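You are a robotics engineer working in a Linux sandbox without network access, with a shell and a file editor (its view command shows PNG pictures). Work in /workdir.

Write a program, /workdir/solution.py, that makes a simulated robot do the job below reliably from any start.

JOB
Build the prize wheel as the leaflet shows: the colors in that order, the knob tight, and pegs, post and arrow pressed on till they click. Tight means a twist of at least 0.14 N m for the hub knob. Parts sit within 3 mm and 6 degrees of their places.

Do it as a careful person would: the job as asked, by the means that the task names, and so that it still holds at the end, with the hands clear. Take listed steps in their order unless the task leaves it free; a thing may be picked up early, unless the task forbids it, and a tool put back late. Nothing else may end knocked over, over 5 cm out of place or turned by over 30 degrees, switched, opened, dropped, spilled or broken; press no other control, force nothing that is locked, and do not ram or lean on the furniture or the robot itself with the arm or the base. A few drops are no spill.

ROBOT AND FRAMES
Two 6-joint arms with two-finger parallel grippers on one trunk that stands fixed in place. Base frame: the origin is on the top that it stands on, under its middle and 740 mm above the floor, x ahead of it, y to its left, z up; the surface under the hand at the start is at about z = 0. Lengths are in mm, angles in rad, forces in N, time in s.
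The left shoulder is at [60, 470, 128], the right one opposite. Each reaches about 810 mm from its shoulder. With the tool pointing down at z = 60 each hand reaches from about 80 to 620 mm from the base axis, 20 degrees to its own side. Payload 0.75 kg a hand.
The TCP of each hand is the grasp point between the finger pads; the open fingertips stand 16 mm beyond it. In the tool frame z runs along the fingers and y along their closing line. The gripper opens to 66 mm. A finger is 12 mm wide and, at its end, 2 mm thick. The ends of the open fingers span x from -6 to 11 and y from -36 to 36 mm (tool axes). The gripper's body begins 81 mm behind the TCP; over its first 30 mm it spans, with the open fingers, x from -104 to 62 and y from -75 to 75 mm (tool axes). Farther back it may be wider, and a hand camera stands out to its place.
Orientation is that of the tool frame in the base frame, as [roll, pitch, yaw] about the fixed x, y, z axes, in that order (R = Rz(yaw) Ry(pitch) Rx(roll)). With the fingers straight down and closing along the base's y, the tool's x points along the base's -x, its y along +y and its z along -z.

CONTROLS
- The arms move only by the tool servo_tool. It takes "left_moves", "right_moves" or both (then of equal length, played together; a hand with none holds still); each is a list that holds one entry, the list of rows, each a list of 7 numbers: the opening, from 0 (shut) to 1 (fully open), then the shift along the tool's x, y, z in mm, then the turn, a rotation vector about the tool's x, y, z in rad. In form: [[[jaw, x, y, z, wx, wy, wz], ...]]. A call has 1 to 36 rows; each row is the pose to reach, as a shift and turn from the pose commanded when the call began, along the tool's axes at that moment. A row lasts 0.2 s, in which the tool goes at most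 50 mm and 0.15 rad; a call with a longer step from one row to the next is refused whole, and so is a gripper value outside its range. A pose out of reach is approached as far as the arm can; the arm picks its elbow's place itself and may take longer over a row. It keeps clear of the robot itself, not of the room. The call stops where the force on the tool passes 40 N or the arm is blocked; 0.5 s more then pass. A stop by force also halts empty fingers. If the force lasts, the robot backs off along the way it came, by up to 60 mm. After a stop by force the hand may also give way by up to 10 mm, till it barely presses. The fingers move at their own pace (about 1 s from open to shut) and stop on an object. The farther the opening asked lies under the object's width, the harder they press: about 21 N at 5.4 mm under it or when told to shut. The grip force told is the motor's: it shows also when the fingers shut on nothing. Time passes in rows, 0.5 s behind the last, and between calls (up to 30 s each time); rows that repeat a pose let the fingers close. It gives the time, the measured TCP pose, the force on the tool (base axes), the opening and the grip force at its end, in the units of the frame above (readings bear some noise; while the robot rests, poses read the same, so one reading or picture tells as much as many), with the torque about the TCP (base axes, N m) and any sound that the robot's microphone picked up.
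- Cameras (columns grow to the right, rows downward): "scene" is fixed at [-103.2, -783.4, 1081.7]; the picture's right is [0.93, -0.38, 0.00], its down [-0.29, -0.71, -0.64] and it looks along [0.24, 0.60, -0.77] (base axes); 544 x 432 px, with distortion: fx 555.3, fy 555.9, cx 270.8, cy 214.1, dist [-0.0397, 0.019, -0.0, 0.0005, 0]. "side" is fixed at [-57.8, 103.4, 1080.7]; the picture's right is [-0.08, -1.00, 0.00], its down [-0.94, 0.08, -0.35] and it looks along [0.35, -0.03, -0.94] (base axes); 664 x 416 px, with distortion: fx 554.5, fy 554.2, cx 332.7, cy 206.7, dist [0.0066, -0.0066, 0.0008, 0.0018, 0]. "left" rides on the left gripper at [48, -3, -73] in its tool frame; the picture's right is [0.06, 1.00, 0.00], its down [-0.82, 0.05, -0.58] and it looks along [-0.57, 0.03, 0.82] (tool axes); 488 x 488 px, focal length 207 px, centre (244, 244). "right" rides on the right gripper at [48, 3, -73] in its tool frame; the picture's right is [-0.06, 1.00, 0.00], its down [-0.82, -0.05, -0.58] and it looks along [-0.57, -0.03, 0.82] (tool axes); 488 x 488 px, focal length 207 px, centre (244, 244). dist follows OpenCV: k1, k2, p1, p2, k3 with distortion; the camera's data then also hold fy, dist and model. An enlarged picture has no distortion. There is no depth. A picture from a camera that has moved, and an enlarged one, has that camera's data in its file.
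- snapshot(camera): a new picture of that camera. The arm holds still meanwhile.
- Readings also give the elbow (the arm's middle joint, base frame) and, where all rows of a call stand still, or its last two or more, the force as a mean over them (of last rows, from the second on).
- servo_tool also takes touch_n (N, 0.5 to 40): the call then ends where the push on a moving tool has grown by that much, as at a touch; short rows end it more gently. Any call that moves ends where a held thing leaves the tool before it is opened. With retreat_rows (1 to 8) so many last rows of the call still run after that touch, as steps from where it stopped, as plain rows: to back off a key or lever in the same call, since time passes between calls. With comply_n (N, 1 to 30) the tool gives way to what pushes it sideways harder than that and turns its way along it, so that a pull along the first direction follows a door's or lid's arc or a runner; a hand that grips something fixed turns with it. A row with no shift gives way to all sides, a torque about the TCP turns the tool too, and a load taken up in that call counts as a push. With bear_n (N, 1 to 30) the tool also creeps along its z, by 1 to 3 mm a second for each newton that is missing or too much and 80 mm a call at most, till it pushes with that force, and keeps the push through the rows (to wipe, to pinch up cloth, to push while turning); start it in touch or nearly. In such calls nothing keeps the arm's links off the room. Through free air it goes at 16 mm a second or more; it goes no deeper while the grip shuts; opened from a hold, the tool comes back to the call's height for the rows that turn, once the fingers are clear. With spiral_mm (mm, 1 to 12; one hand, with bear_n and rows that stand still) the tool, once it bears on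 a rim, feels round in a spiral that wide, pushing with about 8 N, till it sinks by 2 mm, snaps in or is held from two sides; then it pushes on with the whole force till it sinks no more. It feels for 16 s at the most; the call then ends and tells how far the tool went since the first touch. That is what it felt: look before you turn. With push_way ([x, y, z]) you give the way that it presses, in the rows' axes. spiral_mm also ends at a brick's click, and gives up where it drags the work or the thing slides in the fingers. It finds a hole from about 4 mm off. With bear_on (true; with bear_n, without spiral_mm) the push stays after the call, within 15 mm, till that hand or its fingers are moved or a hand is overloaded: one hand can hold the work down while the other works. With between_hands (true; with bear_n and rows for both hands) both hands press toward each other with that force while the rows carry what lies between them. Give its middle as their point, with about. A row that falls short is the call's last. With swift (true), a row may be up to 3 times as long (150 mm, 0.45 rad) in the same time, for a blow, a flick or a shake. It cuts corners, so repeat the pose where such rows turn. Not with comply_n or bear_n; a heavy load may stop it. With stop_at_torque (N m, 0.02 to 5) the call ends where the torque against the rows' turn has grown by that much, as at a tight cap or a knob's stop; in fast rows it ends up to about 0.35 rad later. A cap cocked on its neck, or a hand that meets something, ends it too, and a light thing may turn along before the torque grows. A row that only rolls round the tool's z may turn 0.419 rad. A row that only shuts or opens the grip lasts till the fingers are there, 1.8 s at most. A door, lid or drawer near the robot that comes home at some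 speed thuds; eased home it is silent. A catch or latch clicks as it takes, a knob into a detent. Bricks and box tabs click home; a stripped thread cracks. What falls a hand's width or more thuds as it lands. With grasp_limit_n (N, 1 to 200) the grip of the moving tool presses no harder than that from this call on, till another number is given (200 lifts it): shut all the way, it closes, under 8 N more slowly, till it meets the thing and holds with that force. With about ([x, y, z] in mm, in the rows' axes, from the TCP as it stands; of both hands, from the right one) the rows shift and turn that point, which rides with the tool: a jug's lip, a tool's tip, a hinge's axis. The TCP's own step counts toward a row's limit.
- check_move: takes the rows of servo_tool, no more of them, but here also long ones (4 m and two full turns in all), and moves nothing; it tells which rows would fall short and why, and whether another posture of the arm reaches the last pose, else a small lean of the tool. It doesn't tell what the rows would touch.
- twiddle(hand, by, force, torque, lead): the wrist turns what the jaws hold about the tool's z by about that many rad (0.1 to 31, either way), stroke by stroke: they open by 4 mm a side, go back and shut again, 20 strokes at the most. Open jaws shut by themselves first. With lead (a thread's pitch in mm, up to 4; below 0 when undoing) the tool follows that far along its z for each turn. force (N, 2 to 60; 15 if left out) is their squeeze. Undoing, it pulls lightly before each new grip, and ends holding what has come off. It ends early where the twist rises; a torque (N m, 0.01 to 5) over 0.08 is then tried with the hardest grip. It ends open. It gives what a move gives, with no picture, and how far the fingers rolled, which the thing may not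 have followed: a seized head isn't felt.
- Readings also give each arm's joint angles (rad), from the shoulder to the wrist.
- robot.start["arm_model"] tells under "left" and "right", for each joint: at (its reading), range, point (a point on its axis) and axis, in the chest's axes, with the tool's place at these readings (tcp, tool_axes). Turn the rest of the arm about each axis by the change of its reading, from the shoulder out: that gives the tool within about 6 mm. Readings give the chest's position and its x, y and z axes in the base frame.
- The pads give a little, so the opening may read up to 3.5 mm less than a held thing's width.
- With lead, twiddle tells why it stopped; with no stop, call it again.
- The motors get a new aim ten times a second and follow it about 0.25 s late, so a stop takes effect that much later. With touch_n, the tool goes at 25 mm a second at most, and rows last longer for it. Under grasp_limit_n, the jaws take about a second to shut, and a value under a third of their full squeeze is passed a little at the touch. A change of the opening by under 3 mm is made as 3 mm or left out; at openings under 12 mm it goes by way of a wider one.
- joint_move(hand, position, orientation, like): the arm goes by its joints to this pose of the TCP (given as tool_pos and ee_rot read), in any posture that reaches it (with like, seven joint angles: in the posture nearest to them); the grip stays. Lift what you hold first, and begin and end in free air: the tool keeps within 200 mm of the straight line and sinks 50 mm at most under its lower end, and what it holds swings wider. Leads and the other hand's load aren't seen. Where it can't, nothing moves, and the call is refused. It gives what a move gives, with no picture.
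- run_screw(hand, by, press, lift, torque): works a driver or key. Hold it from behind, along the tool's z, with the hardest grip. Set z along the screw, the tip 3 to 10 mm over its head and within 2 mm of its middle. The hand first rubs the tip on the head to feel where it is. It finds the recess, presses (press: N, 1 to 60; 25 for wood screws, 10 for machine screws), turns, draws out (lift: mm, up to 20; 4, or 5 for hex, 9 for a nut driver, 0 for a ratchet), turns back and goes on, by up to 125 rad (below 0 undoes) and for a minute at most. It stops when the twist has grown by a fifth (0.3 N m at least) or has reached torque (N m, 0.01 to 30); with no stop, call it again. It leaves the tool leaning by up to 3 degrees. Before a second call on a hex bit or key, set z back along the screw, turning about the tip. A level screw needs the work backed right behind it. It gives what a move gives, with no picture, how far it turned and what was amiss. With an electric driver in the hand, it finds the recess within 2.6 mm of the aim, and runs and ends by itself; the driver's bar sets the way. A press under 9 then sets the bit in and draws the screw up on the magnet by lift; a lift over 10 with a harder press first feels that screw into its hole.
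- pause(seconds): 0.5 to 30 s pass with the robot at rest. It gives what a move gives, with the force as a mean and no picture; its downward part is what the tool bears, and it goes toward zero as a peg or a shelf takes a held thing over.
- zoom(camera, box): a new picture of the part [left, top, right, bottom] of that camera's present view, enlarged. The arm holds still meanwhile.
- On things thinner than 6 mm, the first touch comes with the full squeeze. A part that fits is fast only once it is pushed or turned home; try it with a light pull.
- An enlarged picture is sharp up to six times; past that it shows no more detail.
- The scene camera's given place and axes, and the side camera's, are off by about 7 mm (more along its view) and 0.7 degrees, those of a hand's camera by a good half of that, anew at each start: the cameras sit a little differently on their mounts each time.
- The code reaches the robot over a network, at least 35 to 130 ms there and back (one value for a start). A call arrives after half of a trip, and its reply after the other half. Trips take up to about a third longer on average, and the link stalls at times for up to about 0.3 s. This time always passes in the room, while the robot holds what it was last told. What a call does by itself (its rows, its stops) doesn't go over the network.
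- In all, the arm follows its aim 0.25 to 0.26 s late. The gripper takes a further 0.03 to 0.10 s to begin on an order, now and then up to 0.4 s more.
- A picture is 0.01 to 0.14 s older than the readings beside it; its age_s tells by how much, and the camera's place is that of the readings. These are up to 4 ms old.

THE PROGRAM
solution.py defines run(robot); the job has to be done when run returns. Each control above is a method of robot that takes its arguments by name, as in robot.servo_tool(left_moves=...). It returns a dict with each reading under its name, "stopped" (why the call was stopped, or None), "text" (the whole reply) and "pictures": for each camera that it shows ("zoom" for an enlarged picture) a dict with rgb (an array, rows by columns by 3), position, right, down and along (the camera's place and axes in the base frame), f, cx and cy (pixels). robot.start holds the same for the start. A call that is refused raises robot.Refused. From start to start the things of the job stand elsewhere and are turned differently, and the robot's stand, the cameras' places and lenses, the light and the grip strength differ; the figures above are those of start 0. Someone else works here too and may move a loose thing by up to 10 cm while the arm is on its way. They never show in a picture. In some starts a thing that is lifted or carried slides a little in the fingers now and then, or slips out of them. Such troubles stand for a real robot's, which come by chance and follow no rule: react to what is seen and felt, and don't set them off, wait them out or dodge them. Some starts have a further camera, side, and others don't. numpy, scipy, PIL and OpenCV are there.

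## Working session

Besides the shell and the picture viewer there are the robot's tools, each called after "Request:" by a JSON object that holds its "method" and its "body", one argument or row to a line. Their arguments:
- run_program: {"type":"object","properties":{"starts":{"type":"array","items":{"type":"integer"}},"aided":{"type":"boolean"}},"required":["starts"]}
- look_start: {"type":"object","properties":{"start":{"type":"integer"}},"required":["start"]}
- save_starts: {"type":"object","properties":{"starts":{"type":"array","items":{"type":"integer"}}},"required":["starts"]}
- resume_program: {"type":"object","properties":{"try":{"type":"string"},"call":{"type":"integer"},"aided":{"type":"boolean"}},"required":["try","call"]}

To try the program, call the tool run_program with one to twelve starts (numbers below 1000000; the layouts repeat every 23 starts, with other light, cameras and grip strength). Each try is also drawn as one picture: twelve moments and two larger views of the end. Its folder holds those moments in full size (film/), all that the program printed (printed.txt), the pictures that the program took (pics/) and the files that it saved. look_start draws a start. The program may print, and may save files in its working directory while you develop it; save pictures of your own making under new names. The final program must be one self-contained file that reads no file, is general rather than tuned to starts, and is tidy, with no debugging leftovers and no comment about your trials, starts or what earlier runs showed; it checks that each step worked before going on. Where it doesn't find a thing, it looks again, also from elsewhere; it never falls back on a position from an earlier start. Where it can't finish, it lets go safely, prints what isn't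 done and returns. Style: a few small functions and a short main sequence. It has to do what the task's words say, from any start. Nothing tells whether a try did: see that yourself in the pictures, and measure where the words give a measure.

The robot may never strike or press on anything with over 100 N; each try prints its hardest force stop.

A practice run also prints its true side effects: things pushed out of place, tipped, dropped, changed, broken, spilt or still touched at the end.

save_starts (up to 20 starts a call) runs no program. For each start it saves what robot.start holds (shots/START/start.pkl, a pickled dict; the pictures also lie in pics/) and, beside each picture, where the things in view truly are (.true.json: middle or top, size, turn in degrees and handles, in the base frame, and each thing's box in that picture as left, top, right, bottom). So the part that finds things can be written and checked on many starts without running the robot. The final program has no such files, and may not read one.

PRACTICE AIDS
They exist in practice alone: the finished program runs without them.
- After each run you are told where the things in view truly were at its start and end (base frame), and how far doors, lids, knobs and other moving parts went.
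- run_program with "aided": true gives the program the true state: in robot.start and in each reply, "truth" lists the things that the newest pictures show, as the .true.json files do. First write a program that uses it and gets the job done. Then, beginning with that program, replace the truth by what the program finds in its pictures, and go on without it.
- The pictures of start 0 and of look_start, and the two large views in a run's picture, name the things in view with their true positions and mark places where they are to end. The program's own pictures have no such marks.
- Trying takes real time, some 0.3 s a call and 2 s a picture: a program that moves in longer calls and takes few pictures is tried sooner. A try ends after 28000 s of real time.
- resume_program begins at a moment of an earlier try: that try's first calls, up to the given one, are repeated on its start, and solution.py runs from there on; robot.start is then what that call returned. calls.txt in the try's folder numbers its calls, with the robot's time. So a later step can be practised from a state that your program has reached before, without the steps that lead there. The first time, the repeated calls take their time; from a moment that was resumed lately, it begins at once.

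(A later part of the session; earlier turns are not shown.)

Request:
{"method": "run_program", "body": {
  "starts": [102,20,101,104,22,19,107,108,109,110,111],
  "aided": true
}}

```text
start 102: the program ran to its end; ended at 2889 s after 1195 calls; force stops 0; side effects: none; picture: runs/053_start102/film.png
truly, at the start (base frame, mm): wheel base middle [340.0, -53.0, 37.0], turned -90.0 degrees; thrust bearing middle [251.0, 411.0, 6.0], turned 55.0 degrees; prize wheel disc middle [448.0, 329.0, 15.0], turned 13.0 degrees; red wedge middle [336.0, -230.0, 7.0], turned 16.0 degrees; blue wedge middle [476.0, -53.0, 7.0], turned -84.0 degrees; yellow wedge middle [37.0, -340.0, 7.0], turned 167.0 degrees; purple wedge middle [461.0, -275.0, 7.0], turned 14.0 degrees; orange wedge middle [589.0, -322.0, 7.0], turned -140.0 degrees; green wedge middle [59.0, -131.0, 7.0], turned 91.0 degrees; wheel peg middle [137.0, -87.0, 7.0], turned -112.0 degrees; wheel peg middle [118.0, 119.0, 7.0], turned -20.0 degrees; wheel peg middle [171.0, -34.0, 7.0], turned 80.0 degrees; wheel peg middle [293.0, 193.0, 7.0], turned -41.0 degrees; wheel peg middle [222.0, -27.0, 7.0], turned 132.0 degrees; wheel peg middle [180.0, 89.0, 7.0], turned -19.0 degrees; hub knob middle [267.0, 125.0, 11.0], turned 29.0 degrees
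truly, at the end (base frame, mm): wheel base middle [369.0, -48.0, 37.0], turned -97.0 degrees; thrust bearing middle [374.0, -11.0, 24.0], turned -93.0 degrees; prize wheel disc middle [374.0, -10.0, 45.0], turned 22.0 degrees; red wedge middle [315.0, -3.0, 44.0], turned -98.0 degrees; blue wedge middle [338.0, -57.0, 44.0], turned -38.0 degrees; yellow wedge middle [58.0, -340.0, 27.0], turned 170.0 degrees; orange wedge middle [410.0, 37.0, 44.0], turned 142.0 degrees; green wedge middle [59.0, -131.0, 7.0], turned 91.0 degrees; wheel peg middle [137.0, -87.0, 7.0], turned -112.0 degrees; wheel peg middle [118.0, 119.0, 7.0], turned -20.0 degrees; wheel peg middle [171.0, -34.0, 7.0], turned 80.0 degrees; wheel peg middle [293.0, 193.0, 7.0], turned -41.0 degrees; wheel peg middle [222.0, -27.0, 7.0], turned 132.0 degrees; wheel peg middle [180.0, 89.0, 7.0], turned -19.0 degrees; hub knob middle [374.0, -11.0, 72.0], turned 27.0 degrees; pointer post middle [156.0, 150.0, 31.0], turned -60.0 degrees
trouble with the yellow wedge: the right arm stopped in row 10 (right hand): the held thing left the tool; the commanded pose is now the measured one
and then: the yellow wedge is lost
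and then: the yellow wedge is lost
and then: the yellow wedge is lost
and then: the yellow wedge is lost
and then: the yellow wedge is lost
giving up: the yellow wedge is lost
not done: 3 x wedge
not done: 6 x peg
not done: 1 x post
not done: 1 x arrow

start 20: the program ran to its end; ended at 1758 s after 1086 calls; force stops 0; side effects: none; picture: runs/053_start20/film.png
truly, at the start (base frame, mm): wheel base middle [413.0, 41.0, 37.0], turned -99.0 degrees; thrust bearing middle [149.0, 137.0, 6.0], turned 7.0 degrees; prize wheel disc middle [426.0, 392.0, 15.0], turned -83.0 degrees; red wedge middle [252.0, -278.0, 7.0], turned -152.0 degrees; blue wedge middle [561.0, -312.0, 7.0], turned 78.0 degrees; yellow wedge middle [255.0, -148.0, 7.0], turned -87.0 degrees; purple wedge middle [390.0, -256.0, 7.0], turned 65.0 degrees; orange wedge middle [45.0, -179.0, 7.0], turned -156.0 degrees; green wedge middle [442.0, -368.0, 7.0], turned 2.0 degrees; wheel peg middle [317.0, -134.0, 7.0], turned -78.0 degrees; wheel peg middle [275.0, 73.0, 7.0], turned -44.0 degrees; wheel peg middle [254.0, 431.0, 7.0], turned 34.0 degrees; wheel peg middle [70.0, 145.0, 7.0], turned 82.0 degrees; wheel peg middle [100.0, 7.0, 7.0], turned -64.0 degrees; wheel peg middle [258.0, 178.0, 7.0], turned 19.0 degrees; hub knob middle [264.0, 509.0, 11.0], turned 26.0 degrees
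truly, at the end (base frame, mm): wheel base middle [413.0, 41.0, 37.0], turned -99.0 degrees; thrust bearing middle [419.0, 78.0, 24.0], turned 35.0 degrees; prize wheel disc middle [419.0, 78.0, 45.0], turned -102.0 degrees; red wedge middle [360.0, 90.0, 44.0], turned -102.0 degrees; blue wedge middle [379.0, 34.0, 44.0], turned -42.0 degrees; yellow wedge middle [437.0, 21.0, 44.0], turned 18.0 degrees; purple wedge middle [476.0, 66.0, 44.0], turned 78.0 degrees; orange wedge middle [458.0, 122.0, 44.0], turned 138.0 degrees; green wedge middle [401.0, 135.0, 44.0], turned -162.0 degrees; wheel peg middle [400.0, -14.0, 53.0], turned -57.0 degrees; wheel peg middle [489.0, 15.0, 53.0], turned -69.0 degrees; wheel peg middle [348.0, 141.0, 53.0], turned 154.0 degrees; wheel peg middle [508.0, 108.0, 53.0], turned 125.0 degrees; wheel peg middle [329.0, 49.0, 53.0], turned -159.0 degrees; wheel peg middle [438.0, 170.0, 53.0], turned 47.0 degrees; hub knob middle [419.0, 78.0, 72.0], turned -15.0 degrees
trouble with the green wedge: the green wedge is not on its seat

start 101: the program ran to its end; ended at 2071 s after 1249 calls; force stops 0; side effects: none; picture: runs/053_start101/film.png
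truly, at the start (base frame, mm): wheel base middle [341.0, 24.0, 37.0], turned -67.0 degrees; thrust bearing middle [141.0, 247.0, 6.0], turned 38.0 degrees; prize wheel disc middle [325.0, 314.0, 15.0], turned -95.0 degrees; red wedge middle [74.0, -327.0, 7.0], turned 45.0 degrees; blue wedge middle [5.0, -173.0, 7.0], turned -22.0 degrees; yellow wedge middle [218.0, -199.0, 7.0], turned -86.0 degrees; purple wedge middle [172.0, -31.0, 7.0], turned -92.0 degrees; orange wedge middle [236.0, -400.0, 7.0], turned -154.0 degrees; green wedge middle [378.0, -253.0, 7.0], turned 14.0 degrees; wheel peg middle [288.0, -213.0, 7.0], turned 65.0 degrees; wheel peg middle [352.0, -176.0, 7.0], turned -80.0 degrees; wheel peg middle [12.0, 226.0, 7.0], turned -164.0 degrees; wheel peg middle [99.0, 19.0, 7.0], turned -52.0 degrees; wheel peg middle [282.0, -326.0, 7.0], turned 168.0 degrees; wheel peg middle [172.0, 126.0, 7.0], turned 0.0 degrees; hub knob middle [129.0, 78.0, 11.0], turned -118.0 degrees
truly, at the end (base frame, mm): wheel base middle [340.0, 25.0, 37.0], turned -67.0 degrees; thrust bearing middle [326.0, 59.0, 24.0], turned 63.0 degrees; prize wheel disc middle [325.0, 59.0, 45.0], turned -122.0 degrees; red wedge middle [273.0, 32.0, 44.0], turned -63.0 degrees; blue wedge middle [324.0, 0.0, 44.0], turned -2.0 degrees; yellow wedge middle [376.0, 28.0, 44.0], turned 58.0 degrees; purple wedge middle [378.0, 86.0, 44.0], turned 118.0 degrees; orange wedge middle [328.0, 118.0, 44.0], turned 178.0 degrees; green wedge middle [276.0, 91.0, 44.0], turned -122.0 degrees; wheel peg middle [275.0, -20.0, 53.0], turned -156.0 degrees; wheel peg middle [232.0, 63.0, 53.0], turned 161.0 degrees; wheel peg middle [419.0, 55.0, 53.0], turned 43.0 degrees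; wheel peg middle [376.0, 139.0, 53.0], turned 56.0 degrees; wheel peg middle [369.0, -24.0, 53.0], turned -46.0 degrees; wheel peg middle [282.0, 143.0, 54.0], turned 73.0 degrees; hub knob middle [326.0, 59.0, 72.0], turned -82.0 degrees
trouble with the disc: the left arm stopped in row 8 (left hand): the held thing left the tool; the commanded pose is now the measured one
trouble with the red wedge: the red wedge is not on its seat
trouble with the peg: the peg does not click

start 104: the program ran to its end; ended at 1828 s after 936 calls; force stops 0; side effects: none; picture: runs/053_start104/film.png
truly, at the start (base frame, mm): wheel base middle [340.0, -53.0, 37.0], turned -90.0 degrees; thrust bearing middle [203.0, -63.0, 6.0], turned -33.0 degrees; prize wheel disc middle [401.0, 262.0, 15.0], turned 164.0 degrees; red wedge middle [177.0, -376.0, 7.0], turned 80.0 degrees; blue wedge middle [460.0, -245.0, 7.0], turned 124.0 degrees; yellow wedge middle [80.0, -128.0, 7.0], turned 90.0 degrees; purple wedge middle [419.0, -399.0, 7.0], turned 78.0 degrees; orange wedge middle [320.0, -248.0, 7.0], turned 96.0 degrees; green wedge middle [329.0, -433.0, 7.0], turned -92.0 degrees; wheel peg middle [134.0, -32.0, 7.0], turned 31.0 degrees; wheel peg middle [202.0, -192.0, 7.0], turned 177.0 degrees; wheel peg middle [510.0, -49.0, 7.0], turned -138.0 degrees; wheel peg middle [351.0, -332.0, 7.0], turned 56.0 degrees; wheel peg middle [201.0, 15.0, 7.0], turned 45.0 degrees; wheel peg middle [229.0, 225.0, 7.0], turned -138.0 degrees; hub knob middle [52.0, 197.0, 11.0], turned -59.0 degrees
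truly, at the end (base frame, mm): wheel base middle [325.0, -25.0, 37.0], turned -88.0 degrees; thrust bearing middle [323.0, 13.0, 24.0], turned -51.0 degrees; prize wheel disc middle [323.0, 13.0, 45.0], turned 90.0 degrees; red wedge middle [265.0, 13.0, 44.0], turned -90.0 degrees; blue wedge middle [294.0, -39.0, 44.0], turned -30.0 degrees; yellow wedge middle [353.0, -39.0, 44.0], turned 30.0 degrees; purple wedge middle [383.0, 12.0, 44.0], turned 90.0 degrees; orange wedge middle [353.0, 64.0, 44.0], turned 150.0 degrees; green wedge middle [294.0, 64.0, 44.0], turned -150.0 degrees; wheel peg middle [405.0, 59.0, 53.0], turned 59.0 degrees; wheel peg middle [242.0, 60.0, 53.0], turned 176.0 degrees; wheel peg middle [323.0, -81.0, 53.0], turned -58.0 degrees; wheel peg middle [405.0, -34.0, 53.0], turned -59.0 degrees; wheel peg middle [323.0, 107.0, 53.0], turned 45.0 degrees; wheel peg middle [242.0, -34.0, 53.0], turned -179.0 degrees; hub knob middle [323.0, 13.0, 72.0], turned -40.0 degrees
trouble with the green wedge: no hand can mount the green wedge

start 22: the program ran to its end; ended at 1819 s after 993 calls; force stops 0; side effects: none; picture: runs/053_start22/film.png
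truly, at the start (base frame, mm): wheel base middle [300.0, 26.0, 37.0], turned -94.0 degrees; thrust bearing middle [157.0, 75.0, 6.0], turned 108.0 degrees; prize wheel disc middle [392.0, 419.0, 15.0], turned 108.0 degrees; red wedge middle [369.0, -313.0, 7.0], turned 93.0 degrees; blue wedge middle [401.0, -194.0, 7.0], turned 26.0 degrees; yellow wedge middle [81.0, -123.0, 7.0], turned 13.0 degrees; purple wedge middle [564.0, -224.0, 7.0], turned -107.0 degrees; orange wedge middle [248.0, -193.0, 7.0], turned 136.0 degrees; green wedge middle [132.0, -242.0, 7.0], turned -43.0 degrees; wheel peg middle [485.0, 105.0, 7.0], turned 104.0 degrees; wheel peg middle [488.0, -156.0, 7.0], turned -175.0 degrees; wheel peg middle [358.0, 220.0, 7.0], turned 74.0 degrees; wheel peg middle [104.0, 6.0, 7.0], turned 95.0 degrees; wheel peg middle [421.0, -116.0, 7.0], turned -115.0 degrees; wheel peg middle [449.0, 140.0, 7.0], turned 51.0 degrees; hub knob middle [275.0, 231.0, 11.0], turned -133.0 degrees
truly, at the end (base frame, mm): wheel base middle [300.0, 26.0, 37.0], turned -94.0 degrees; thrust bearing middle [303.0, 64.0, 24.0], turned 113.0 degrees; prize wheel disc middle [303.0, 64.0, 45.0], turned 82.0 degrees; red wedge middle [245.0, 71.0, 44.0], turned -98.0 degrees; blue wedge middle [267.0, 17.0, 44.0], turned -38.0 degrees; yellow wedge middle [326.0, 9.0, 44.0], turned 22.0 degrees; purple wedge middle [363.0, 56.0, 44.0], turned 82.0 degrees; orange wedge middle [340.0, 111.0, 44.0], turned 143.0 degrees; green wedge middle [281.0, 118.0, 44.0], turned -158.0 degrees; wheel peg middle [316.0, 157.0, 53.0], turned 27.0 degrees; wheel peg middle [291.0, -29.0, 53.0], turned -82.0 degrees; wheel peg middle [229.0, 121.0, 53.0], turned 154.0 degrees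; wheel peg middle [390.0, 99.0, 53.0], turned 18.0 degrees; wheel peg middle [378.0, 6.0, 53.0], turned -34.0 degrees; wheel peg middle [216.0, 28.0, 53.0], turned -143.0 degrees; hub knob middle [303.0, 64.0, 72.0], turned -149.0 degrees

start 19: the program ran to its end; ended at 2169 s after 1156 calls; force stops 0; side effects: none; picture: runs/053_start19/film.png
truly, at the start (base frame, mm): wheel base middle [344.0, -30.0, 37.0], turned -178.0 degrees; thrust bearing middle [341.0, 486.0, 6.0], turned -79.0 degrees; prize wheel disc middle [352.0, 277.0, 15.0], turned -84.0 degrees; red wedge middle [167.0, -348.0, 7.0], turned -150.0 degrees; blue wedge middle [357.0, -184.0, 7.0], turned -163.0 degrees; yellow wedge middle [95.0, -112.0, 7.0], turned -115.0 degrees; purple wedge middle [507.0, -201.0, 7.0], turned 49.0 degrees; orange wedge middle [5.0, -108.0, 7.0], turned -84.0 degrees; green wedge middle [215.0, -220.0, 7.0], turned -108.0 degrees; wheel peg middle [9.0, 316.0, 7.0], turned 48.0 degrees; wheel peg middle [181.0, 153.0, 7.0], turned 83.0 degrees; wheel peg middle [418.0, 97.0, 7.0], turned 53.0 degrees; wheel peg middle [177.0, -28.0, 7.0], turned 102.0 degrees; wheel peg middle [219.0, 102.0, 7.0], turned -2.0 degrees; wheel peg middle [-36.0, -242.0, 7.0], turned -130.0 degrees; hub knob middle [159.0, 204.0, 11.0], turned 31.0 degrees
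truly, at the end (base frame, mm): wheel base middle [344.0, -30.0, 37.0], turned -178.0 degrees; thrust bearing middle [382.0, -29.0, 24.0], turned 154.0 degrees; prize wheel disc middle [381.0, -29.0, 45.0], turned -54.0 degrees; red wedge middle [375.0, 30.0, 44.0], turned -174.0 degrees; blue wedge middle [327.0, -4.0, 44.0], turned -114.0 degrees; yellow wedge middle [333.0, -64.0, 44.0], turned -54.0 degrees; purple wedge middle [388.0, -88.0, 44.0], turned 6.0 degrees; orange wedge middle [436.0, -54.0, 44.0], turned 66.0 degrees; green wedge middle [429.0, 5.0, 44.0], turned 126.0 degrees; wheel peg middle [288.0, -39.0, 53.0], turned 170.0 degrees; wheel peg middle [420.0, 57.0, 53.0], turned 63.0 degrees; wheel peg middle [326.0, 47.0, 53.0], turned 101.0 degrees; wheel peg middle [436.0, -105.0, 53.0], turned -51.0 degrees; wheel peg middle [343.0, -115.0, 53.0], turned -101.0 degrees; wheel peg middle [475.0, -19.0, 53.0], turned 110.0 degrees; hub knob middle [382.0, -29.0, 72.0], turned -13.0 degrees

start 107: the program ran to its end; ended at 1900 s after 1111 calls; force stops 0; side effects: none; picture: runs/053_start107/film.png
truly, at the start (base frame, mm): wheel base middle [316.0, -72.0, 37.0], turned -82.0 degrees; thrust bearing middle [189.0, 148.0, 6.0], turned 46.0 degrees; prize wheel disc middle [443.0, 368.0, 15.0], turned -121.0 degrees; red wedge middle [241.0, -474.0, 7.0], turned 130.0 degrees; blue wedge middle [492.0, -26.0, 7.0], turned 90.0 degrees; yellow wedge middle [66.0, -235.0, 7.0], turned -3.0 degrees; purple wedge middle [570.0, -406.0, 7.0], turned 138.0 degrees; orange wedge middle [419.0, -293.0, 7.0], turned -114.0 degrees; green wedge middle [424.0, -505.0, 7.0], turned -86.0 degrees; wheel peg middle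 [454.0, -110.0, 7.0], turned 23.0 degrees; wheel peg middle [167.0, -147.0, 7.0], turned 78.0 degrees; wheel peg middle [442.0, 89.0, 7.0], turned -102.0 degrees; wheel peg middle [283.0, 152.0, 7.0], turned 178.0 degrees; wheel peg middle [358.0, -387.0, 7.0], turned -29.0 degrees; wheel peg middle [471.0, -181.0, 7.0], turned 166.0 degrees; hub knob middle [140.0, 363.0, 11.0], turned 115.0 degrees
truly, at the end (base frame, mm): wheel base middle [316.0, -72.0, 37.0], turned -82.0 degrees; thrust bearing middle [310.0, -35.0, 24.0], turned 109.0 degrees; prize wheel disc middle [310.0, -35.0, 45.0], turned -138.0 degrees; red wedge middle [252.0, -48.0, 44.0], turned -78.0 degrees; blue wedge middle [292.0, -92.0, 44.0], turned -18.0 degrees; yellow wedge middle [350.0, -80.0, 44.0], turned 42.0 degrees; purple wedge middle [369.0, -23.0, 44.0], turned 102.0 degrees; orange wedge middle [329.0, 21.0, 44.0], turned 162.0 degrees; green wedge middle [270.0, 8.0, 44.0], turned -138.0 degrees; wheel peg middle [291.0, 57.0, 53.0], turned 90.0 degrees; wheel peg middle [241.0, -98.0, 53.0], turned -152.0 degrees; wheel peg middle [221.0, -6.0, 53.0], turned 133.0 degrees; wheel peg middle [380.0, 28.0, 53.0], turned 45.0 degrees; wheel peg middle [400.0, -64.0, 53.0], turned -58.0 degrees; wheel peg middle [330.0, -127.0, 53.0], turned -76.0 degrees; hub knob middle [310.0, -35.0, 72.0], turned 60.0 degrees

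start 108: the program ran to its end; ended at 1808 s after 1222 calls; force stops 0; side effects: none; picture: runs/053_start108/film.png
truly, at the start (base frame, mm): wheel base middle [314.0, 58.0, 37.0], turned -94.0 degrees; thrust bearing middle [77.0, 215.0, 6.0], turned 108.0 degrees; prize wheel disc middle [411.0, 327.0, 15.0], turned 174.0 degrees; red wedge middle [131.0, -356.0, 7.0], turned -11.0 degrees; blue wedge middle [539.0, -293.0, 7.0], turned 7.0 degrees; yellow wedge middle [161.0, -144.0, 7.0], turned 92.0 degrees; purple wedge middle [334.0, -392.0, 7.0], turned 51.0 degrees; orange wedge middle [470.0, -157.0, 7.0], turned -45.0 degrees; green wedge middle [315.0, -141.0, 7.0], turned 12.0 degrees; wheel peg middle [236.0, -115.0, 7.0], turned -134.0 degrees; wheel peg middle [436.0, 23.0, 7.0], turned 117.0 degrees; wheel peg middle [187.0, 96.0, 7.0], turned -142.0 degrees; wheel peg middle [87.0, -212.0, 7.0], turned 144.0 degrees; wheel peg middle [107.0, -272.0, 7.0], turned -121.0 degrees; wheel peg middle [83.0, 129.0, 7.0], turned -13.0 degrees; hub knob middle [207.0, 302.0, 11.0], turned -125.0 degrees
truly, at the end (base frame, mm): wheel base middle [314.0, 58.0, 37.0], turned -94.0 degrees; thrust bearing middle [317.0, 96.0, 24.0], turned 140.0 degrees; prize wheel disc middle [317.0, 96.0, 45.0], turned 145.0 degrees; red wedge middle [257.0, 101.0, 44.0], turned -95.0 degrees; blue wedge middle [282.0, 47.0, 44.0], turned -35.0 degrees; yellow wedge middle [342.0, 42.0, 44.0], turned 25.0 degrees; purple wedge middle [376.0, 91.0, 44.0], turned 85.0 degrees; orange wedge middle [351.0, 145.0, 44.0], turned 145.0 degrees; green wedge middle [292.0, 150.0, 44.0], turned -155.0 degrees; wheel peg middle [231.0, 56.0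, 53.0], turned 155.0 degrees; wheel peg middle [240.0, 149.0, 53.0], turned 160.0 degrees; wheel peg middle [325.0, 189.0, 53.0], turned 56.0 degrees; wheel peg middle [308.0, 2.0, 53.0], turned -65.0 degrees; wheel peg middle [394.0, 42.0, 53.0], turned -48.0 degrees; wheel peg middle [402.0, 135.0, 53.0], turned 59.0 degrees; hub knob middle [317.0, 96.0, 72.0], turned -123.0 degrees
trouble with the purple wedge: the purple wedge is not on its seat

start 109: the program ran to its end; ended at 2000 s after 1137 calls; force stops 0; side effects: none; picture: runs/053_start109/film.png
truly, at the start (base frame, mm): wheel base middle [353.0, -27.0, 37.0], turned -172.0 degrees; thrust bearing middle [113.0, 294.0, 6.0], turned -39.0 degrees; prize wheel disc middle [415.0, 256.0, 15.0], turned -94.0 degrees; red wedge middle [123.0, -340.0, 7.0], turned -178.0 degrees; blue wedge middle [421.0, -337.0, 7.0], turned 160.0 degrees; yellow wedge middle [329.0, -220.0, 7.0], turned 112.0 degrees; purple wedge middle [296.0, -362.0, 7.0], turned -90.0 degrees; orange wedge middle [79.0, -107.0, 7.0], turned -164.0 degrees; green wedge middle [513.0, -436.0, 7.0], turned 13.0 degrees; wheel peg middle [94.0, 67.0, 7.0], turned -139.0 degrees; wheel peg middle [259.0, -176.0, 7.0], turned 99.0 degrees; wheel peg middle [343.0, 121.0, 7.0], turned 178.0 degrees; wheel peg middle [187.0, -230.0, 7.0], turned -168.0 degrees; wheel peg middle [103.0, -12.0, 7.0], turned -94.0 degrees; wheel peg middle [183.0, -185.0, 7.0], turned -101.0 degrees; hub knob middle [168.0, 4.0, 11.0], turned 41.0 degrees
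truly, at the end (base frame, mm): wheel base middle [330.0, -52.0, 37.0], turned -176.0 degrees; thrust bearing middle [367.0, -49.0, 24.0], turned 179.0 degrees; prize wheel disc middle [367.0, -49.0, 45.0], turned -176.0 degrees; red wedge middle [363.0, 11.0, 44.0], turned -175.0 degrees; blue wedge middle [314.0, -23.0, 44.0], turned -116.0 degrees; yellow wedge middle [318.0, -83.0, 44.0], turned -56.0 degrees; purple wedge middle [372.0, -108.0, 44.0], turned 4.0 degrees; orange wedge middle [421.0, -75.0, 44.0], turned 63.0 degrees; green wedge middle [416.0, -15.0, 44.0], turned 124.0 degrees; wheel peg middle [273.0, -56.0, 53.0], turned 138.0 degrees; wheel peg middle [408.0, 35.0, 53.0], turned 63.0 degrees; wheel peg middle [314.0, 29.0, 53.0], turned 176.0 degrees; wheel peg middle [461.0, -42.0, 53.0], turned -103.0 degrees; wheel peg middle [420.0, -127.0, 53.0], turned -52.0 degrees; wheel peg middle [326.0, -134.0, 54.0], turned -79.0 degrees; hub knob middle [367.0, -49.0, 72.0], turned 18.0 degrees
trouble with the blue wedge: the right arm stopped in row 8 (right hand): the held thing left the tool; the commanded pose is now the measured one
trouble with the peg: the peg does not click
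trouble with the peg: no hand can mount the peg

start 110: the program ran to its end; ended at 1821 s after 973 calls; force stops 0; side effects: none; picture: runs/053_start110/film.png
truly, at the start (base frame, mm): wheel base middle [340.0, -53.0, 37.0], turned -90.0 degrees; thrust bearing middle [492.0, 68.0, 6.0], turned -116.0 degrees; prize wheel disc middle [469.0, 319.0, 15.0], turned -147.0 degrees; red wedge middle [201.0, -455.0, 7.0], turned 107.0 degrees; blue wedge middle [351.0, -309.0, 7.0], turned -95.0 degrees; yellow wedge middle [53.0, -148.0, 7.0], turned 152.0 degrees; purple wedge middle [535.0, -424.0, 7.0], turned 60.0 degrees; orange wedge middle [191.0, 18.0, 7.0], turned 69.0 degrees; green wedge middle [320.0, -505.0, 7.0], turned -128.0 degrees; wheel peg middle [470.0, -95.0, 7.0], turned -82.0 degrees; wheel peg middle [49.0, 272.0, 7.0], turned 143.0 degrees; wheel peg middle [447.0, -210.0, 7.0], turned -157.0 degrees; wheel peg middle [186.0, 170.0, 7.0], turned 123.0 degrees; wheel peg middle [300.0, 169.0, 7.0], turned -3.0 degrees; wheel peg middle [514.0, -313.0, 7.0], turned -170.0 degrees; hub knob middle [243.0, 135.0, 11.0], turned -35.0 degrees
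truly, at the end (base frame, mm): wheel base middle [340.0, -53.0, 37.0], turned -90.0 degrees; thrust bearing middle [340.0, -15.0, 24.0], turned -129.0 degrees; prize wheel disc middle [340.0, -15.0, 45.0], turned 142.0 degrees; red wedge middle [280.0, -8.0, 44.0], turned -98.0 degrees; blue wedge middle [303.0, -62.0, 44.0], turned -38.0 degrees; yellow wedge middle [362.0, -71.0, 44.0], turned 22.0 degrees; purple wedge middle [399.0, -24.0, 44.0], turned 82.0 degrees; orange wedge middle [376.0, 31.0, 44.0], turned 142.0 degrees; green wedge middle [317.0, 40.0, 44.0], turned -157.0 degrees; wheel peg middle [427.0, 20.0, 53.0], turned 37.0 degrees; wheel peg middle [253.0, -51.0, 53.0], turned -171.0 degrees; wheel peg middle [414.0, -73.0, 53.0], turned -70.0 degrees; wheel peg middle [353.0, 78.0, 53.0], turned 53.0 degrees; wheel peg middle [266.0, 42.0, 53.0], turned 176.0 degrees; wheel peg middle [327.0, -109.0, 53.0], turned -81.0 degrees; hub knob middle [340.0, -15.0, 72.0], turned -22.0 degrees
trouble with the arrow: the base is not where it was

start 111: the program ran to its end; ended at 1553 s after 718 calls; force stops 0; side effects: none; picture: runs/053_start111/film.png
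truly, at the start (base frame, mm): wheel base middle [344.0, -30.0, 37.0], turned -178.0 degrees; thrust bearing middle [341.0, 486.0, 6.0], turned -79.0 degrees; prize wheel disc middle [352.0, 277.0, 15.0], turned -84.0 degrees; red wedge middle [167.0, -348.0, 7.0], turned -150.0 degrees; blue wedge middle [357.0, -184.0, 7.0], turned -163.0 degrees; yellow wedge middle [95.0, -112.0, 7.0], turned -115.0 degrees; purple wedge middle [507.0, -201.0, 7.0], turned 49.0 degrees; orange wedge middle [5.0, -108.0, 7.0], turned -84.0 degrees; green wedge middle [215.0, -220.0, 7.0], turned -108.0 degrees; wheel peg middle [9.0, 316.0, 7.0], turned 48.0 degrees; wheel peg middle [181.0, 153.0, 7.0], turned 83.0 degrees; wheel peg middle [418.0, 97.0, 7.0], turned 53.0 degrees; wheel peg middle [177.0, -28.0, 7.0], turned 102.0 degrees; wheel peg middle [219.0, 102.0, 7.0], turned -2.0 degrees; wheel peg middle [-36.0, -242.0, 7.0], turned -130.0 degrees; hub knob middle [159.0, 204.0, 11.0], turned 31.0 degrees
truly, at the end (base frame, mm): wheel base middle [344.0, -30.0, 37.0], turned -178.0 degrees; thrust bearing middle [382.0, -29.0, 24.0], turned 145.0 degrees; prize wheel disc middle [382.0, -29.0, 45.0], turned -57.0 degrees; red wedge middle [379.0, 32.0, 44.0], turned -177.0 degrees; blue wedge middle [329.0, -1.0, 44.0], turned -118.0 degrees; yellow wedge middle [332.0, -61.0, 44.0], turned -57.0 degrees; purple wedge middle [385.0, -89.0, 44.0], turned 3.0 degrees; orange wedge middle [1.0, -50.0, 7.0], turned -79.0 degrees; green wedge middle [432.0, 4.0, 44.0], turned 122.0 degrees; wheel peg middle [9.0, 316.0, 7.0], turned 48.0 degrees; wheel peg middle [181.0, 153.0, 7.0], turned 83.0 degrees; wheel peg middle [418.0, 97.0, 7.0], turned 53.0 degrees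; wheel peg middle [177.0, -28.0, 7.0], turned 102.0 degrees; wheel peg middle [219.0, 102.0, 7.0], turned -2.0 degrees; wheel peg middle [-36.0, -242.0, 7.0], turned -130.0 degrees; hub knob middle [382.0, -29.0, 72.0], turned -13.0 degrees
trouble with the orange wedge: there is no room for the orange wedge
trouble with the orange wedge: there is no room for the orange wedge
trouble with the orange wedge: there is no room for the orange wedge
trouble with the orange wedge: there is no room for the orange wedge
trouble with the orange wedge: there is no room for the orange wedge
trouble with the orange wedge: there is no room for the orange wedge
trouble with the orange wedge: there is no room for the orange wedge
trouble with the orange wedge: there is no room for the orange wedge
not done: 1 x wedge
not done: 6 x peg
not done: 1 x post
not done: 1 x arrow
```

```bash
cd /workdir && grep -n -i -E "trouble|CHECKPOINT|TEXT" runs/053_start102/dbg.txt | cut -c1-200 | tail -50
```

```text
21:  78 CHECKPOINT known cpu 158
30:  97 CHECKPOINT blue wedge cpu 167
48: 211 CHECKPOINT bearing cpu 171
66: 243 CHECKPOINT disc cpu 174
84: 267 CHECKPOINT knob cpu 177
104: 395 CHECKPOINT knob cpu 180
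113: 414 CHECKPOINT orange wedge cpu 182
130: 442 CHECKPOINT orange wedge cpu 185
148: 470 CHECKPOINT red wedge cpu 188
165: 498 CHECKPOINT blue wedge cpu 190
172: 516 TEXT servo_tool stopped in row 10 (right hand): the held thing left the tool; the commanded pose is now the measured one
173: 517 TROUBLE the right arm stopped in row 10 (right hand): the held thing left the tool; the commanded pose is now the measured one
174: 517 CHECKPOINT trouble cpu 192
```

```bash
cd /workdir && cat src/l_main.py src/k_steps.py
```

```text
# ---------------------------------------------------------------- the job

ORDER = "bearing", "disc", "knob", "wedge", "peg", "post", "arrow"


def pocket(bench, wedge):
    """A wedge's place on the disc: its colour keeps the angle that the leaflet gives it."""
    mounted = next((other for other in bench.all("wedge") if other.parent), None)
    turn = yaw_of(mounted.place) - bench.colours[mounted.colour] if mounted else -SIXTH * round(yaw_of(bench.all("disc")[0].place) / SIXTH)
    angle = bench.colours[wedge.colour] + turn
    return flat(0, 0, angle - wrap(angle - SIXTH / 2, SIXTH)) @ pose((WEDGE_RADIUS, 0, POCKET_FLOOR))


def seats_of(bench, thing):
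    """What a part goes on, and the poses there in which it may be let go."""
    base, disc = bench.all("base")[0], bench.all("disc")[0]
    if thing.kind == "wedge":
        return disc, [pocket(bench, thing) @ pose((26.3, 0, 0.3), Y * 0.1) @ pose(-X * 25.5)]
    if thing.kind == "peg":
        free = [stud for stud in STUDS if all(norm(peg.place[:2, 3] - stud) > 5 for peg in bench.all("peg") if peg.parent)]
        return disc, [flat(*stud, yaw, RIM_TOP) for stud in free for yaw in TURNS[::1 + (len(free) > 2)]]
    if thing.kind == "knob":
        return disc, [flat(0, 0, yaw, 30.8) for yaw in TURNS]
    spot, yaws, height = {"bearing": (AXLE, TURNS, PLATE_TOP), "disc": (AXLE, TURNS[::4], DISC_HEIGHT),
                          "post": (SOCKET, (0, np.pi), PLATE_TOP), "arrow": (SOCKET, (np.pi,), 72.5)}[thing.kind]
    return base, [flat(*spot, yaw, height) for yaw in yaws]


def mount(bench, thing):
    """Puts a part on its seat, or else where a hand can take it better."""
    parent, seats = (None, []) if thing.in_the_way else seats_of(bench, thing)
    arm, grip, target, final = approach(bench, thing, parent, seats)
    thing.shunned.append((arm, grip))
    take(arm, thing, grip)
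    if not final:
        set_down(bench, arm, target)
        thing.shunned.pop()
        return
    seat = inv(parent.pose) @ target
    thing.seat, thing.thread = (parent, pocket(bench, thing) if thing.kind == "wedge" else seat), THREAD * (thing.kind == "knob")
    try:
        insert(bench, arm, parent, seat)
    except Trouble:
        if not arm.clicked:
            raise
    if thing.kind in SNAP_FITS:
        arm.held, (thing.parent, thing.place) = None, thing.seat
    let_go(arm, RELEASE[thing.kind] - 1)
    if thing.kind not in SNAP_FITS:
        confirm(bench, arm, thing)


def mark_hemmed_parts(bench):
    """Marks the parts that lie so near the base that the wheel would get in the hand's way."""
    for thing in bench.things:
        if thing.kind in ORDER[2:] and norm(thing.middle - bench.hub) < 230:
            gone = [other for other in bench.things if other.kind in ORDER[:ORDER.index(thing.kind) + 1]]
            now, later = (min((cost + grip.cost for (_, grip), (cost, _) in pick_options(room, bench.arms, thing).items()), default=np.inf)
                          for room in (bench.room(thing), bench.room_with_wheel(*gone)))
            thing.in_the_way = later > now + 3
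            dbg('hemmed', thing, now, later) if later > now + 1 else 0  #D


def next_part(bench):
    """The part whose turn it is; None when all are on."""
    for thing in bench.things:
        if thing.in_the_way:
            return thing
    for kind in ORDER:
        for yaw in (0.4, -0.4, 1.2, None):
            if len(bench.all(kind)) == PARTS[kind] and (bench.colours or kind != "wedge"):
                break
            if yaw is None:
                raise Trouble(f"a {kind} was not found" if bench.colours else "the leaflet was not found")
            bench.views = survey(bench, SURVEY + SECOND_SURVEY, 240, yaw)
            find_parts(bench, True)
        waiting = [thing for thing in bench.all(kind) if not thing.parent or (kind == "knob" and not thing.tight)]
        if waiting:
            return min(waiting, key=lambda thing: thing.troubles)
    return None


def recover(bench, thing, trouble):
    """Gets ready for another try at a part."""
    print(f"trouble with the {thing}: {trouble}")
    dbg('TROUBLE', trouble)  #D
    checkpoint(bench, 'trouble')  #D
    thing.troubles += 1
    thing.in_the_way &= thing.troubles < 3
    for _ in range(5):
        try:
            free_hands(bench)
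            look_over(bench, [thing] * (thing.kind not in SNAP_FITS))
            if trouble.way is not None:
                slide_wheel(bench, trouble.way)
            if not thing.parent and not verify(bench, thing):
                find_again(bench, thing)
            return
        except Trouble as further:
            print("and then:", further)
            dbg('FURTHER', further)  #D
            trouble = further
    raise trouble


def build(bench):
    for _ in range(80):
        thing = next_part(bench)
        if thing is None:
            look_over(bench, bench.all("wedge"))
            thing = next_part(bench)
        if thing is None or thing.troubles > 7:
            return
        try:
            (tighten if thing.parent else mount)(bench, thing)
            if thing.kind == "wedge" and all(wedge.parent for wedge in bench.all("wedge")):
                look_over(bench, bench.all("wedge"))
            checkpoint(bench, str(thing))  #D
        except Trouble as trouble:
            recover(bench, thing, trouble)


def finish(bench):
    """Brings the hands clear and tells what is not done."""
    for arm in bench.arms:
        try:
            if arm.held:
                lower_and_let_go(bench, arm, arm.tool)
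            bench.park(arm)
        except Trouble as trouble:
            print(trouble)
    for kind in ORDER:
        count = PARTS[kind] - sum(thing.parent is not None and (kind != "knob" or thing.tight) for thing in bench.all(kind))
        if count:
            print(f"not done: {count} x {kind}")


def run(robot):
    robot = Tap(robot)  #D
    bench = Bench(robot)
    try:
        get_to_know(bench)
        mark_hemmed_parts(bench)
        checkpoint(bench, 'known')  #D
        build(bench)
    except Trouble as trouble:
        print("giving up:", trouble)
    finish(bench)


# ---------------------------------------------------------------- putting a part on its seat

# how far to shift a part sideways, in turn, when it does not go in
MISSES = [(0, 0), (0, 0), *ring(1.2, 4), (0, 0), *ring(2.2, 5)]
# the hardest push on a part that clicks home; beyond it a peg would slide in the fingers
HARDEST = {"peg": 21, "post": 39, "arrow": 39}


def height_over(arm, seat):
    return apply(inv(seat), (arm.tool @ arm.carried)[:3, 3])[2]


def press_home(arm, seat):
    """Pushes the held thing down from a hover, harder step by step till it clicks; False if it does not find its way in."""
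    def is_on_top():
        return height_over(arm, seat) > ENTRY[kind] - 4.7 and not arm.clicked

    kind = arm.held.kind
    arm.dip(height_over(arm, seat) - ENTRY[kind] + 4)
    for push in range(3, HARDEST[kind] + 1, 3):
        arm.bear(push)
        dbg('  push', push, apply(inv(seat), (arm.tool @ arm.carried)[:3, 3]), arm.reply[arm.name + '_force'])  #D
        if push == 9 and is_on_top() and kind != "peg":
            arm.feel()
            dbg('  push 99', apply(inv(seat), (arm.tool @ arm.carried)[:3, 3]))  #D
        if push == 9 and is_on_top():
            return False
        if arm.clicked or height_over(arm, seat) < -3.5:
            break
    arm.bear(0)
    if not arm.clicked:
        raise Trouble(f"the {arm.held} does not click")
    return True


def slide_home(arm, seat):
    """Lowers the held thing from a hover; tells whether it went down to where it rests."""
    kind = arm.held.kind
    entry, rest = ENTRY[kind], THREAD if kind == "knob" else 0
    for depth in (5, 4, 3):
        arm.dip(depth)
        dbg('  dip', apply(inv(seat), (arm.tool @ arm.carried)[:3, 3]), arm.reply[arm.name + '_force'])  #D
        if height_over(arm, seat) < entry - 2.5:
            break
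    else:
        return False
    if entry - rest > 10:
        arm.glide(raised(seat, -2) @ inv(arm.carried), 3)
    if height_over(arm, seat) > rest + 0.5:
        arm.dip(3)
    dbg('  down', apply(inv(seat), (arm.tool @ arm.carried)[:3, 3]), arm.reply[arm.name + '_force'])  #D
    return height_over(arm, seat) < rest + 2.5


def insert(bench, arm, parent, seat):
    """Brings the held thing over its seat and tries, looking anew each time, till it is home."""
    thing, entry = arm.held, ENTRY[arm.held.kind]

    def tool(height):
        return raised(parent.pose @ seat, height) @ inv(arm.carried)

    def make_sure_of_hold():
        if not check_hold(arm) or bench.room().spare(apply(tool(0), np.r_[finger_points(arm.width), BODY]), 0) < -4:
            raise Trouble(f"the {thing} sits badly in the hand")

    for _ in range(6):
        bench.travel(arm, tool(entry))
        make_sure_of_hold()
        views = [look_past(arm, parent.middle, 330)]
        if not locate(bench, views, parent, 3) and thing.kind != "disc":
            raise Trouble(f"the {parent} is not where it was")
        come_down(arm, tool(entry + 12))
        make_sure_of_hold()
        locate(bench, views + [look_past(arm, apply(parent.pose @ seat, Z * entry), 110)], parent, 1)
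        arm.hover(pose((*MISSES[thing.tries % len(MISSES)], 0)) @ tool(entry), arm.carried[:3, 3], 0.45)
        if (press_home if thing.kind in SNAP_FITS else slide_home)(arm, parent.pose @ seat):
            return
        thing.tries += 1
        dbg('RETRY', thing)  #D
    raise Trouble(f"the {thing} does not go in")


def confirm(bench, arm, thing):
    """Checks by a picture that a part that was let go is on its seat."""
    parent, seat = thing.seat
    views = [arm.look(apply(parent.pose @ seat, extent(thing.kind)[0]), extent(thing.kind)[1] + 60)]
    thing.parent, thing.place = parent, raised(seat, thing.thread)
    locate(bench, views, parent, 1)
    if not check_seat(bench, views, thing):
        raise Trouble(f"the {thing} is not on its seat")


# ---------------------------------------------------------------- screwing the knob on

THREAD, PITCH, STROKE = 7.4, 1.25, 2.8
# the wrist's torque when the knob is tight, with a margin for the joint's friction
TIGHT = 0.31


def knob_joints(arm, knob):
    """The joint angles that put the fingers deep on the mounted knob; None out of reach."""
    return arm.model.joints(pose(apply(knob.parent.pose @ knob.seat[1], Z * (max(knob.thread, 0) + 16))) @ DOWN)


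def knob_hold(arm, knob):
    """The tool's pose on the mounted knob, with the wrist turned back."""
    q = knob_joints(arm, knob)
    if strain(arm, q) == np.inf:
        raise Trouble("the knob is out of reach")
    return arm.model.tool(np.r_[q[:5], -STROKE])


def regrip(arm, knob):
    """Opens the fingers, turns the wrist back and shuts them on the knob."""
    arm.follow([arm.command()] * 2)
    arm.grip(46)
    arm.roll(-STROKE)
    arm.hover(raised(knob_hold(arm, knob), -3.5), np.zeros(3), 0.8)
    arm.grip(0)


def stroke(arm, knob):
    """Turns the knob, pushing it down, till the wrist's end or till the fingers slip; tells whether it got tight."""
    slips = 0
    while arm.goal[5] < STROKE - 0.05 and slips < 3:
        if arm.width < 28:
            raise Trouble("the knob slipped out of the fingers")
        gently = min(0.03 + 0.3 * (arm.goal[5] + STROKE), 0.15)
        step = min(1.4 if knob.thread > 1.2 else gently, STROKE - arm.goal[5])
        arm.roll(arm.goal[5] + step, 0.3, push=7)
        knob.thread -= PITCH * step / (2 * np.pi)
        twist = -forward(arm.name, arm.q)[:3, 2] @ arm.reply[arm.name + "_moment"]
        dbg('  roll', knob.thread, twist, arm.width, arm.tool[:3, 3]) if twist > 0.12 or arm.goal[5] > STROKE - 0.05 else 0  #D
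        if twist > TIGHT:
            return True
        slips += twist > 0.17
    return False


def tighten(bench, knob):
    """Runs the knob down its thread, stroke by stroke, till it is tight and a look shows it down on the hub."""
    arm = min(bench.arms, key=lambda arm: strain(arm, knob_joints(arm, knob)))
    arm.jaw = 46
    bench.travel(arm, knob_hold(arm, knob))
    locate(bench, [arm.look(knob.middle, 330)], knob.parent, 3)
    come_down(arm, raised(knob_hold(arm, knob), 4))
    for _ in range(14):
        regrip(arm, knob)
        if stroke(arm, knob):
            break
    else:
        raise Trouble("the knob does not get tight")
    arm.relax()
    let_go(arm, 10)
    knob.thread = 0
    confirm(bench, arm, knob)
    knob.tight, bench.home = knob.thread == 0, bench.hub


# ---------------------------------------------------------------- moving the wheel a little

def free_shifts(bench):
    """The shifts that the wheel has room for, to places 4 cm from its home."""
    room = bench.room(*(thing for thing in bench.things if thing.parent or norm(bench.to_plate(thing)) < 2))
    outline = np.r_[surface(PLATE_CORNER * (-1, -1, 1), PLATE_CORNER, 5), np.insert(circle(102, AXLE), 2, DISC_HEIGHT, 1)]
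    outline, shifts = apply(bench.all("base")[0].pose, outline), np.insert(ring(38, 24), 2, 0, 1) - bench.slid
    return [shift for shift in shifts if all(room.spare(outline + shift * share, 3) > 0 for share in np.linspace(0.2, 1, 6))]


def push_hold(arm, knob, shift, side):
    """The pose of the open hand round the knob, leaning back, from which one finger pushes it along a shift."""
    outward = (knob.middle - shoulder(arm.name)) * (1, 1, 0)
    lean = np.cross(Z, outward) * (shift @ outward) / (outward @ outward) / (2 * HAND)
    return pose(apply(knob.pose, Z * 3), lean) @ flat(0, 0, np.arctan2(shift[1], shift[0]) + side * np.pi / 2) @ DOWN @ pose(-TIPS)


def swing(arm, shift):
    """Moves the fingertips by a shift with the first joint and the wrist alone, whose friction reads as little force."""
    end = apply(arm.tool, TIPS) + shift
    for _ in range(4):
        rest = (end - apply(arm.tool, TIPS))[:2]
        if norm(rest) > 3:
            turn, pitch = np.linalg.solve(jacobian(arm.name, arm.q)[:2, [0, 4]], 0.9 * rest)
            arm.play([arm.goal + np.array([turn, 0, 0, 0, pitch, turn]) * share for share in eased(int(norm(rest) / 3) + 2)])
        dbg('  swing', end - apply(arm.tool, TIPS), arm.reply[arm.name + '_force'], truth(arm, ['base', 'knob']))  #D
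    arm.relax()


def slide_wheel(bench, way):
    """Pushes the wheel by its tight knob along a way, as far as there is room; tells whether it could."""
    if not any(knob.tight for knob in bench.all("knob")):
        return False
    base, knob, way = bench.all("base")[0], bench.all("knob")[0], way / norm(way[:2])
    room, shifts = bench.room(knob), [shift for shift in free_shifts(bench) if shift @ way > 10]
    cost, *best = min(((room.approach_cost(arm, push_hold(arm, knob, shift, side), 46, 20) - shift @ way, arm, shift, side)
                       for arm, shift, side in itertools.product(bench.arms, shifts, (1, -1))), key=cheapest, default=(np.inf,))
    if cost == np.inf:
        return False
    arm, shift, side = best
    arm.jaw, slack = 46, 5 * shift / norm(shift)
    bench.travel(arm, push_hold(arm, knob, shift, side))
    if not locate(bench, [arm.look(knob.middle, 330)], knob.parent, 3):
        raise Trouble("the wheel is not where it was")
    come_down(arm, push_hold(arm, knob, shift, side))
    arm.relax()
    dbg('slide', arm.name, shift, truth(arm, ['base', 'knob']))  #D
    swing(arm, apply(knob.pose, Z * 3) + shift + slack - apply(arm.tool, TIPS))
    base.pose = pose((apply(arm.tool, TIPS) - slack - knob.middle) * (1, 1, 0)) @ base.pose
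    let_go(arm, 10)
    look_over(bench, [])
    return True
```

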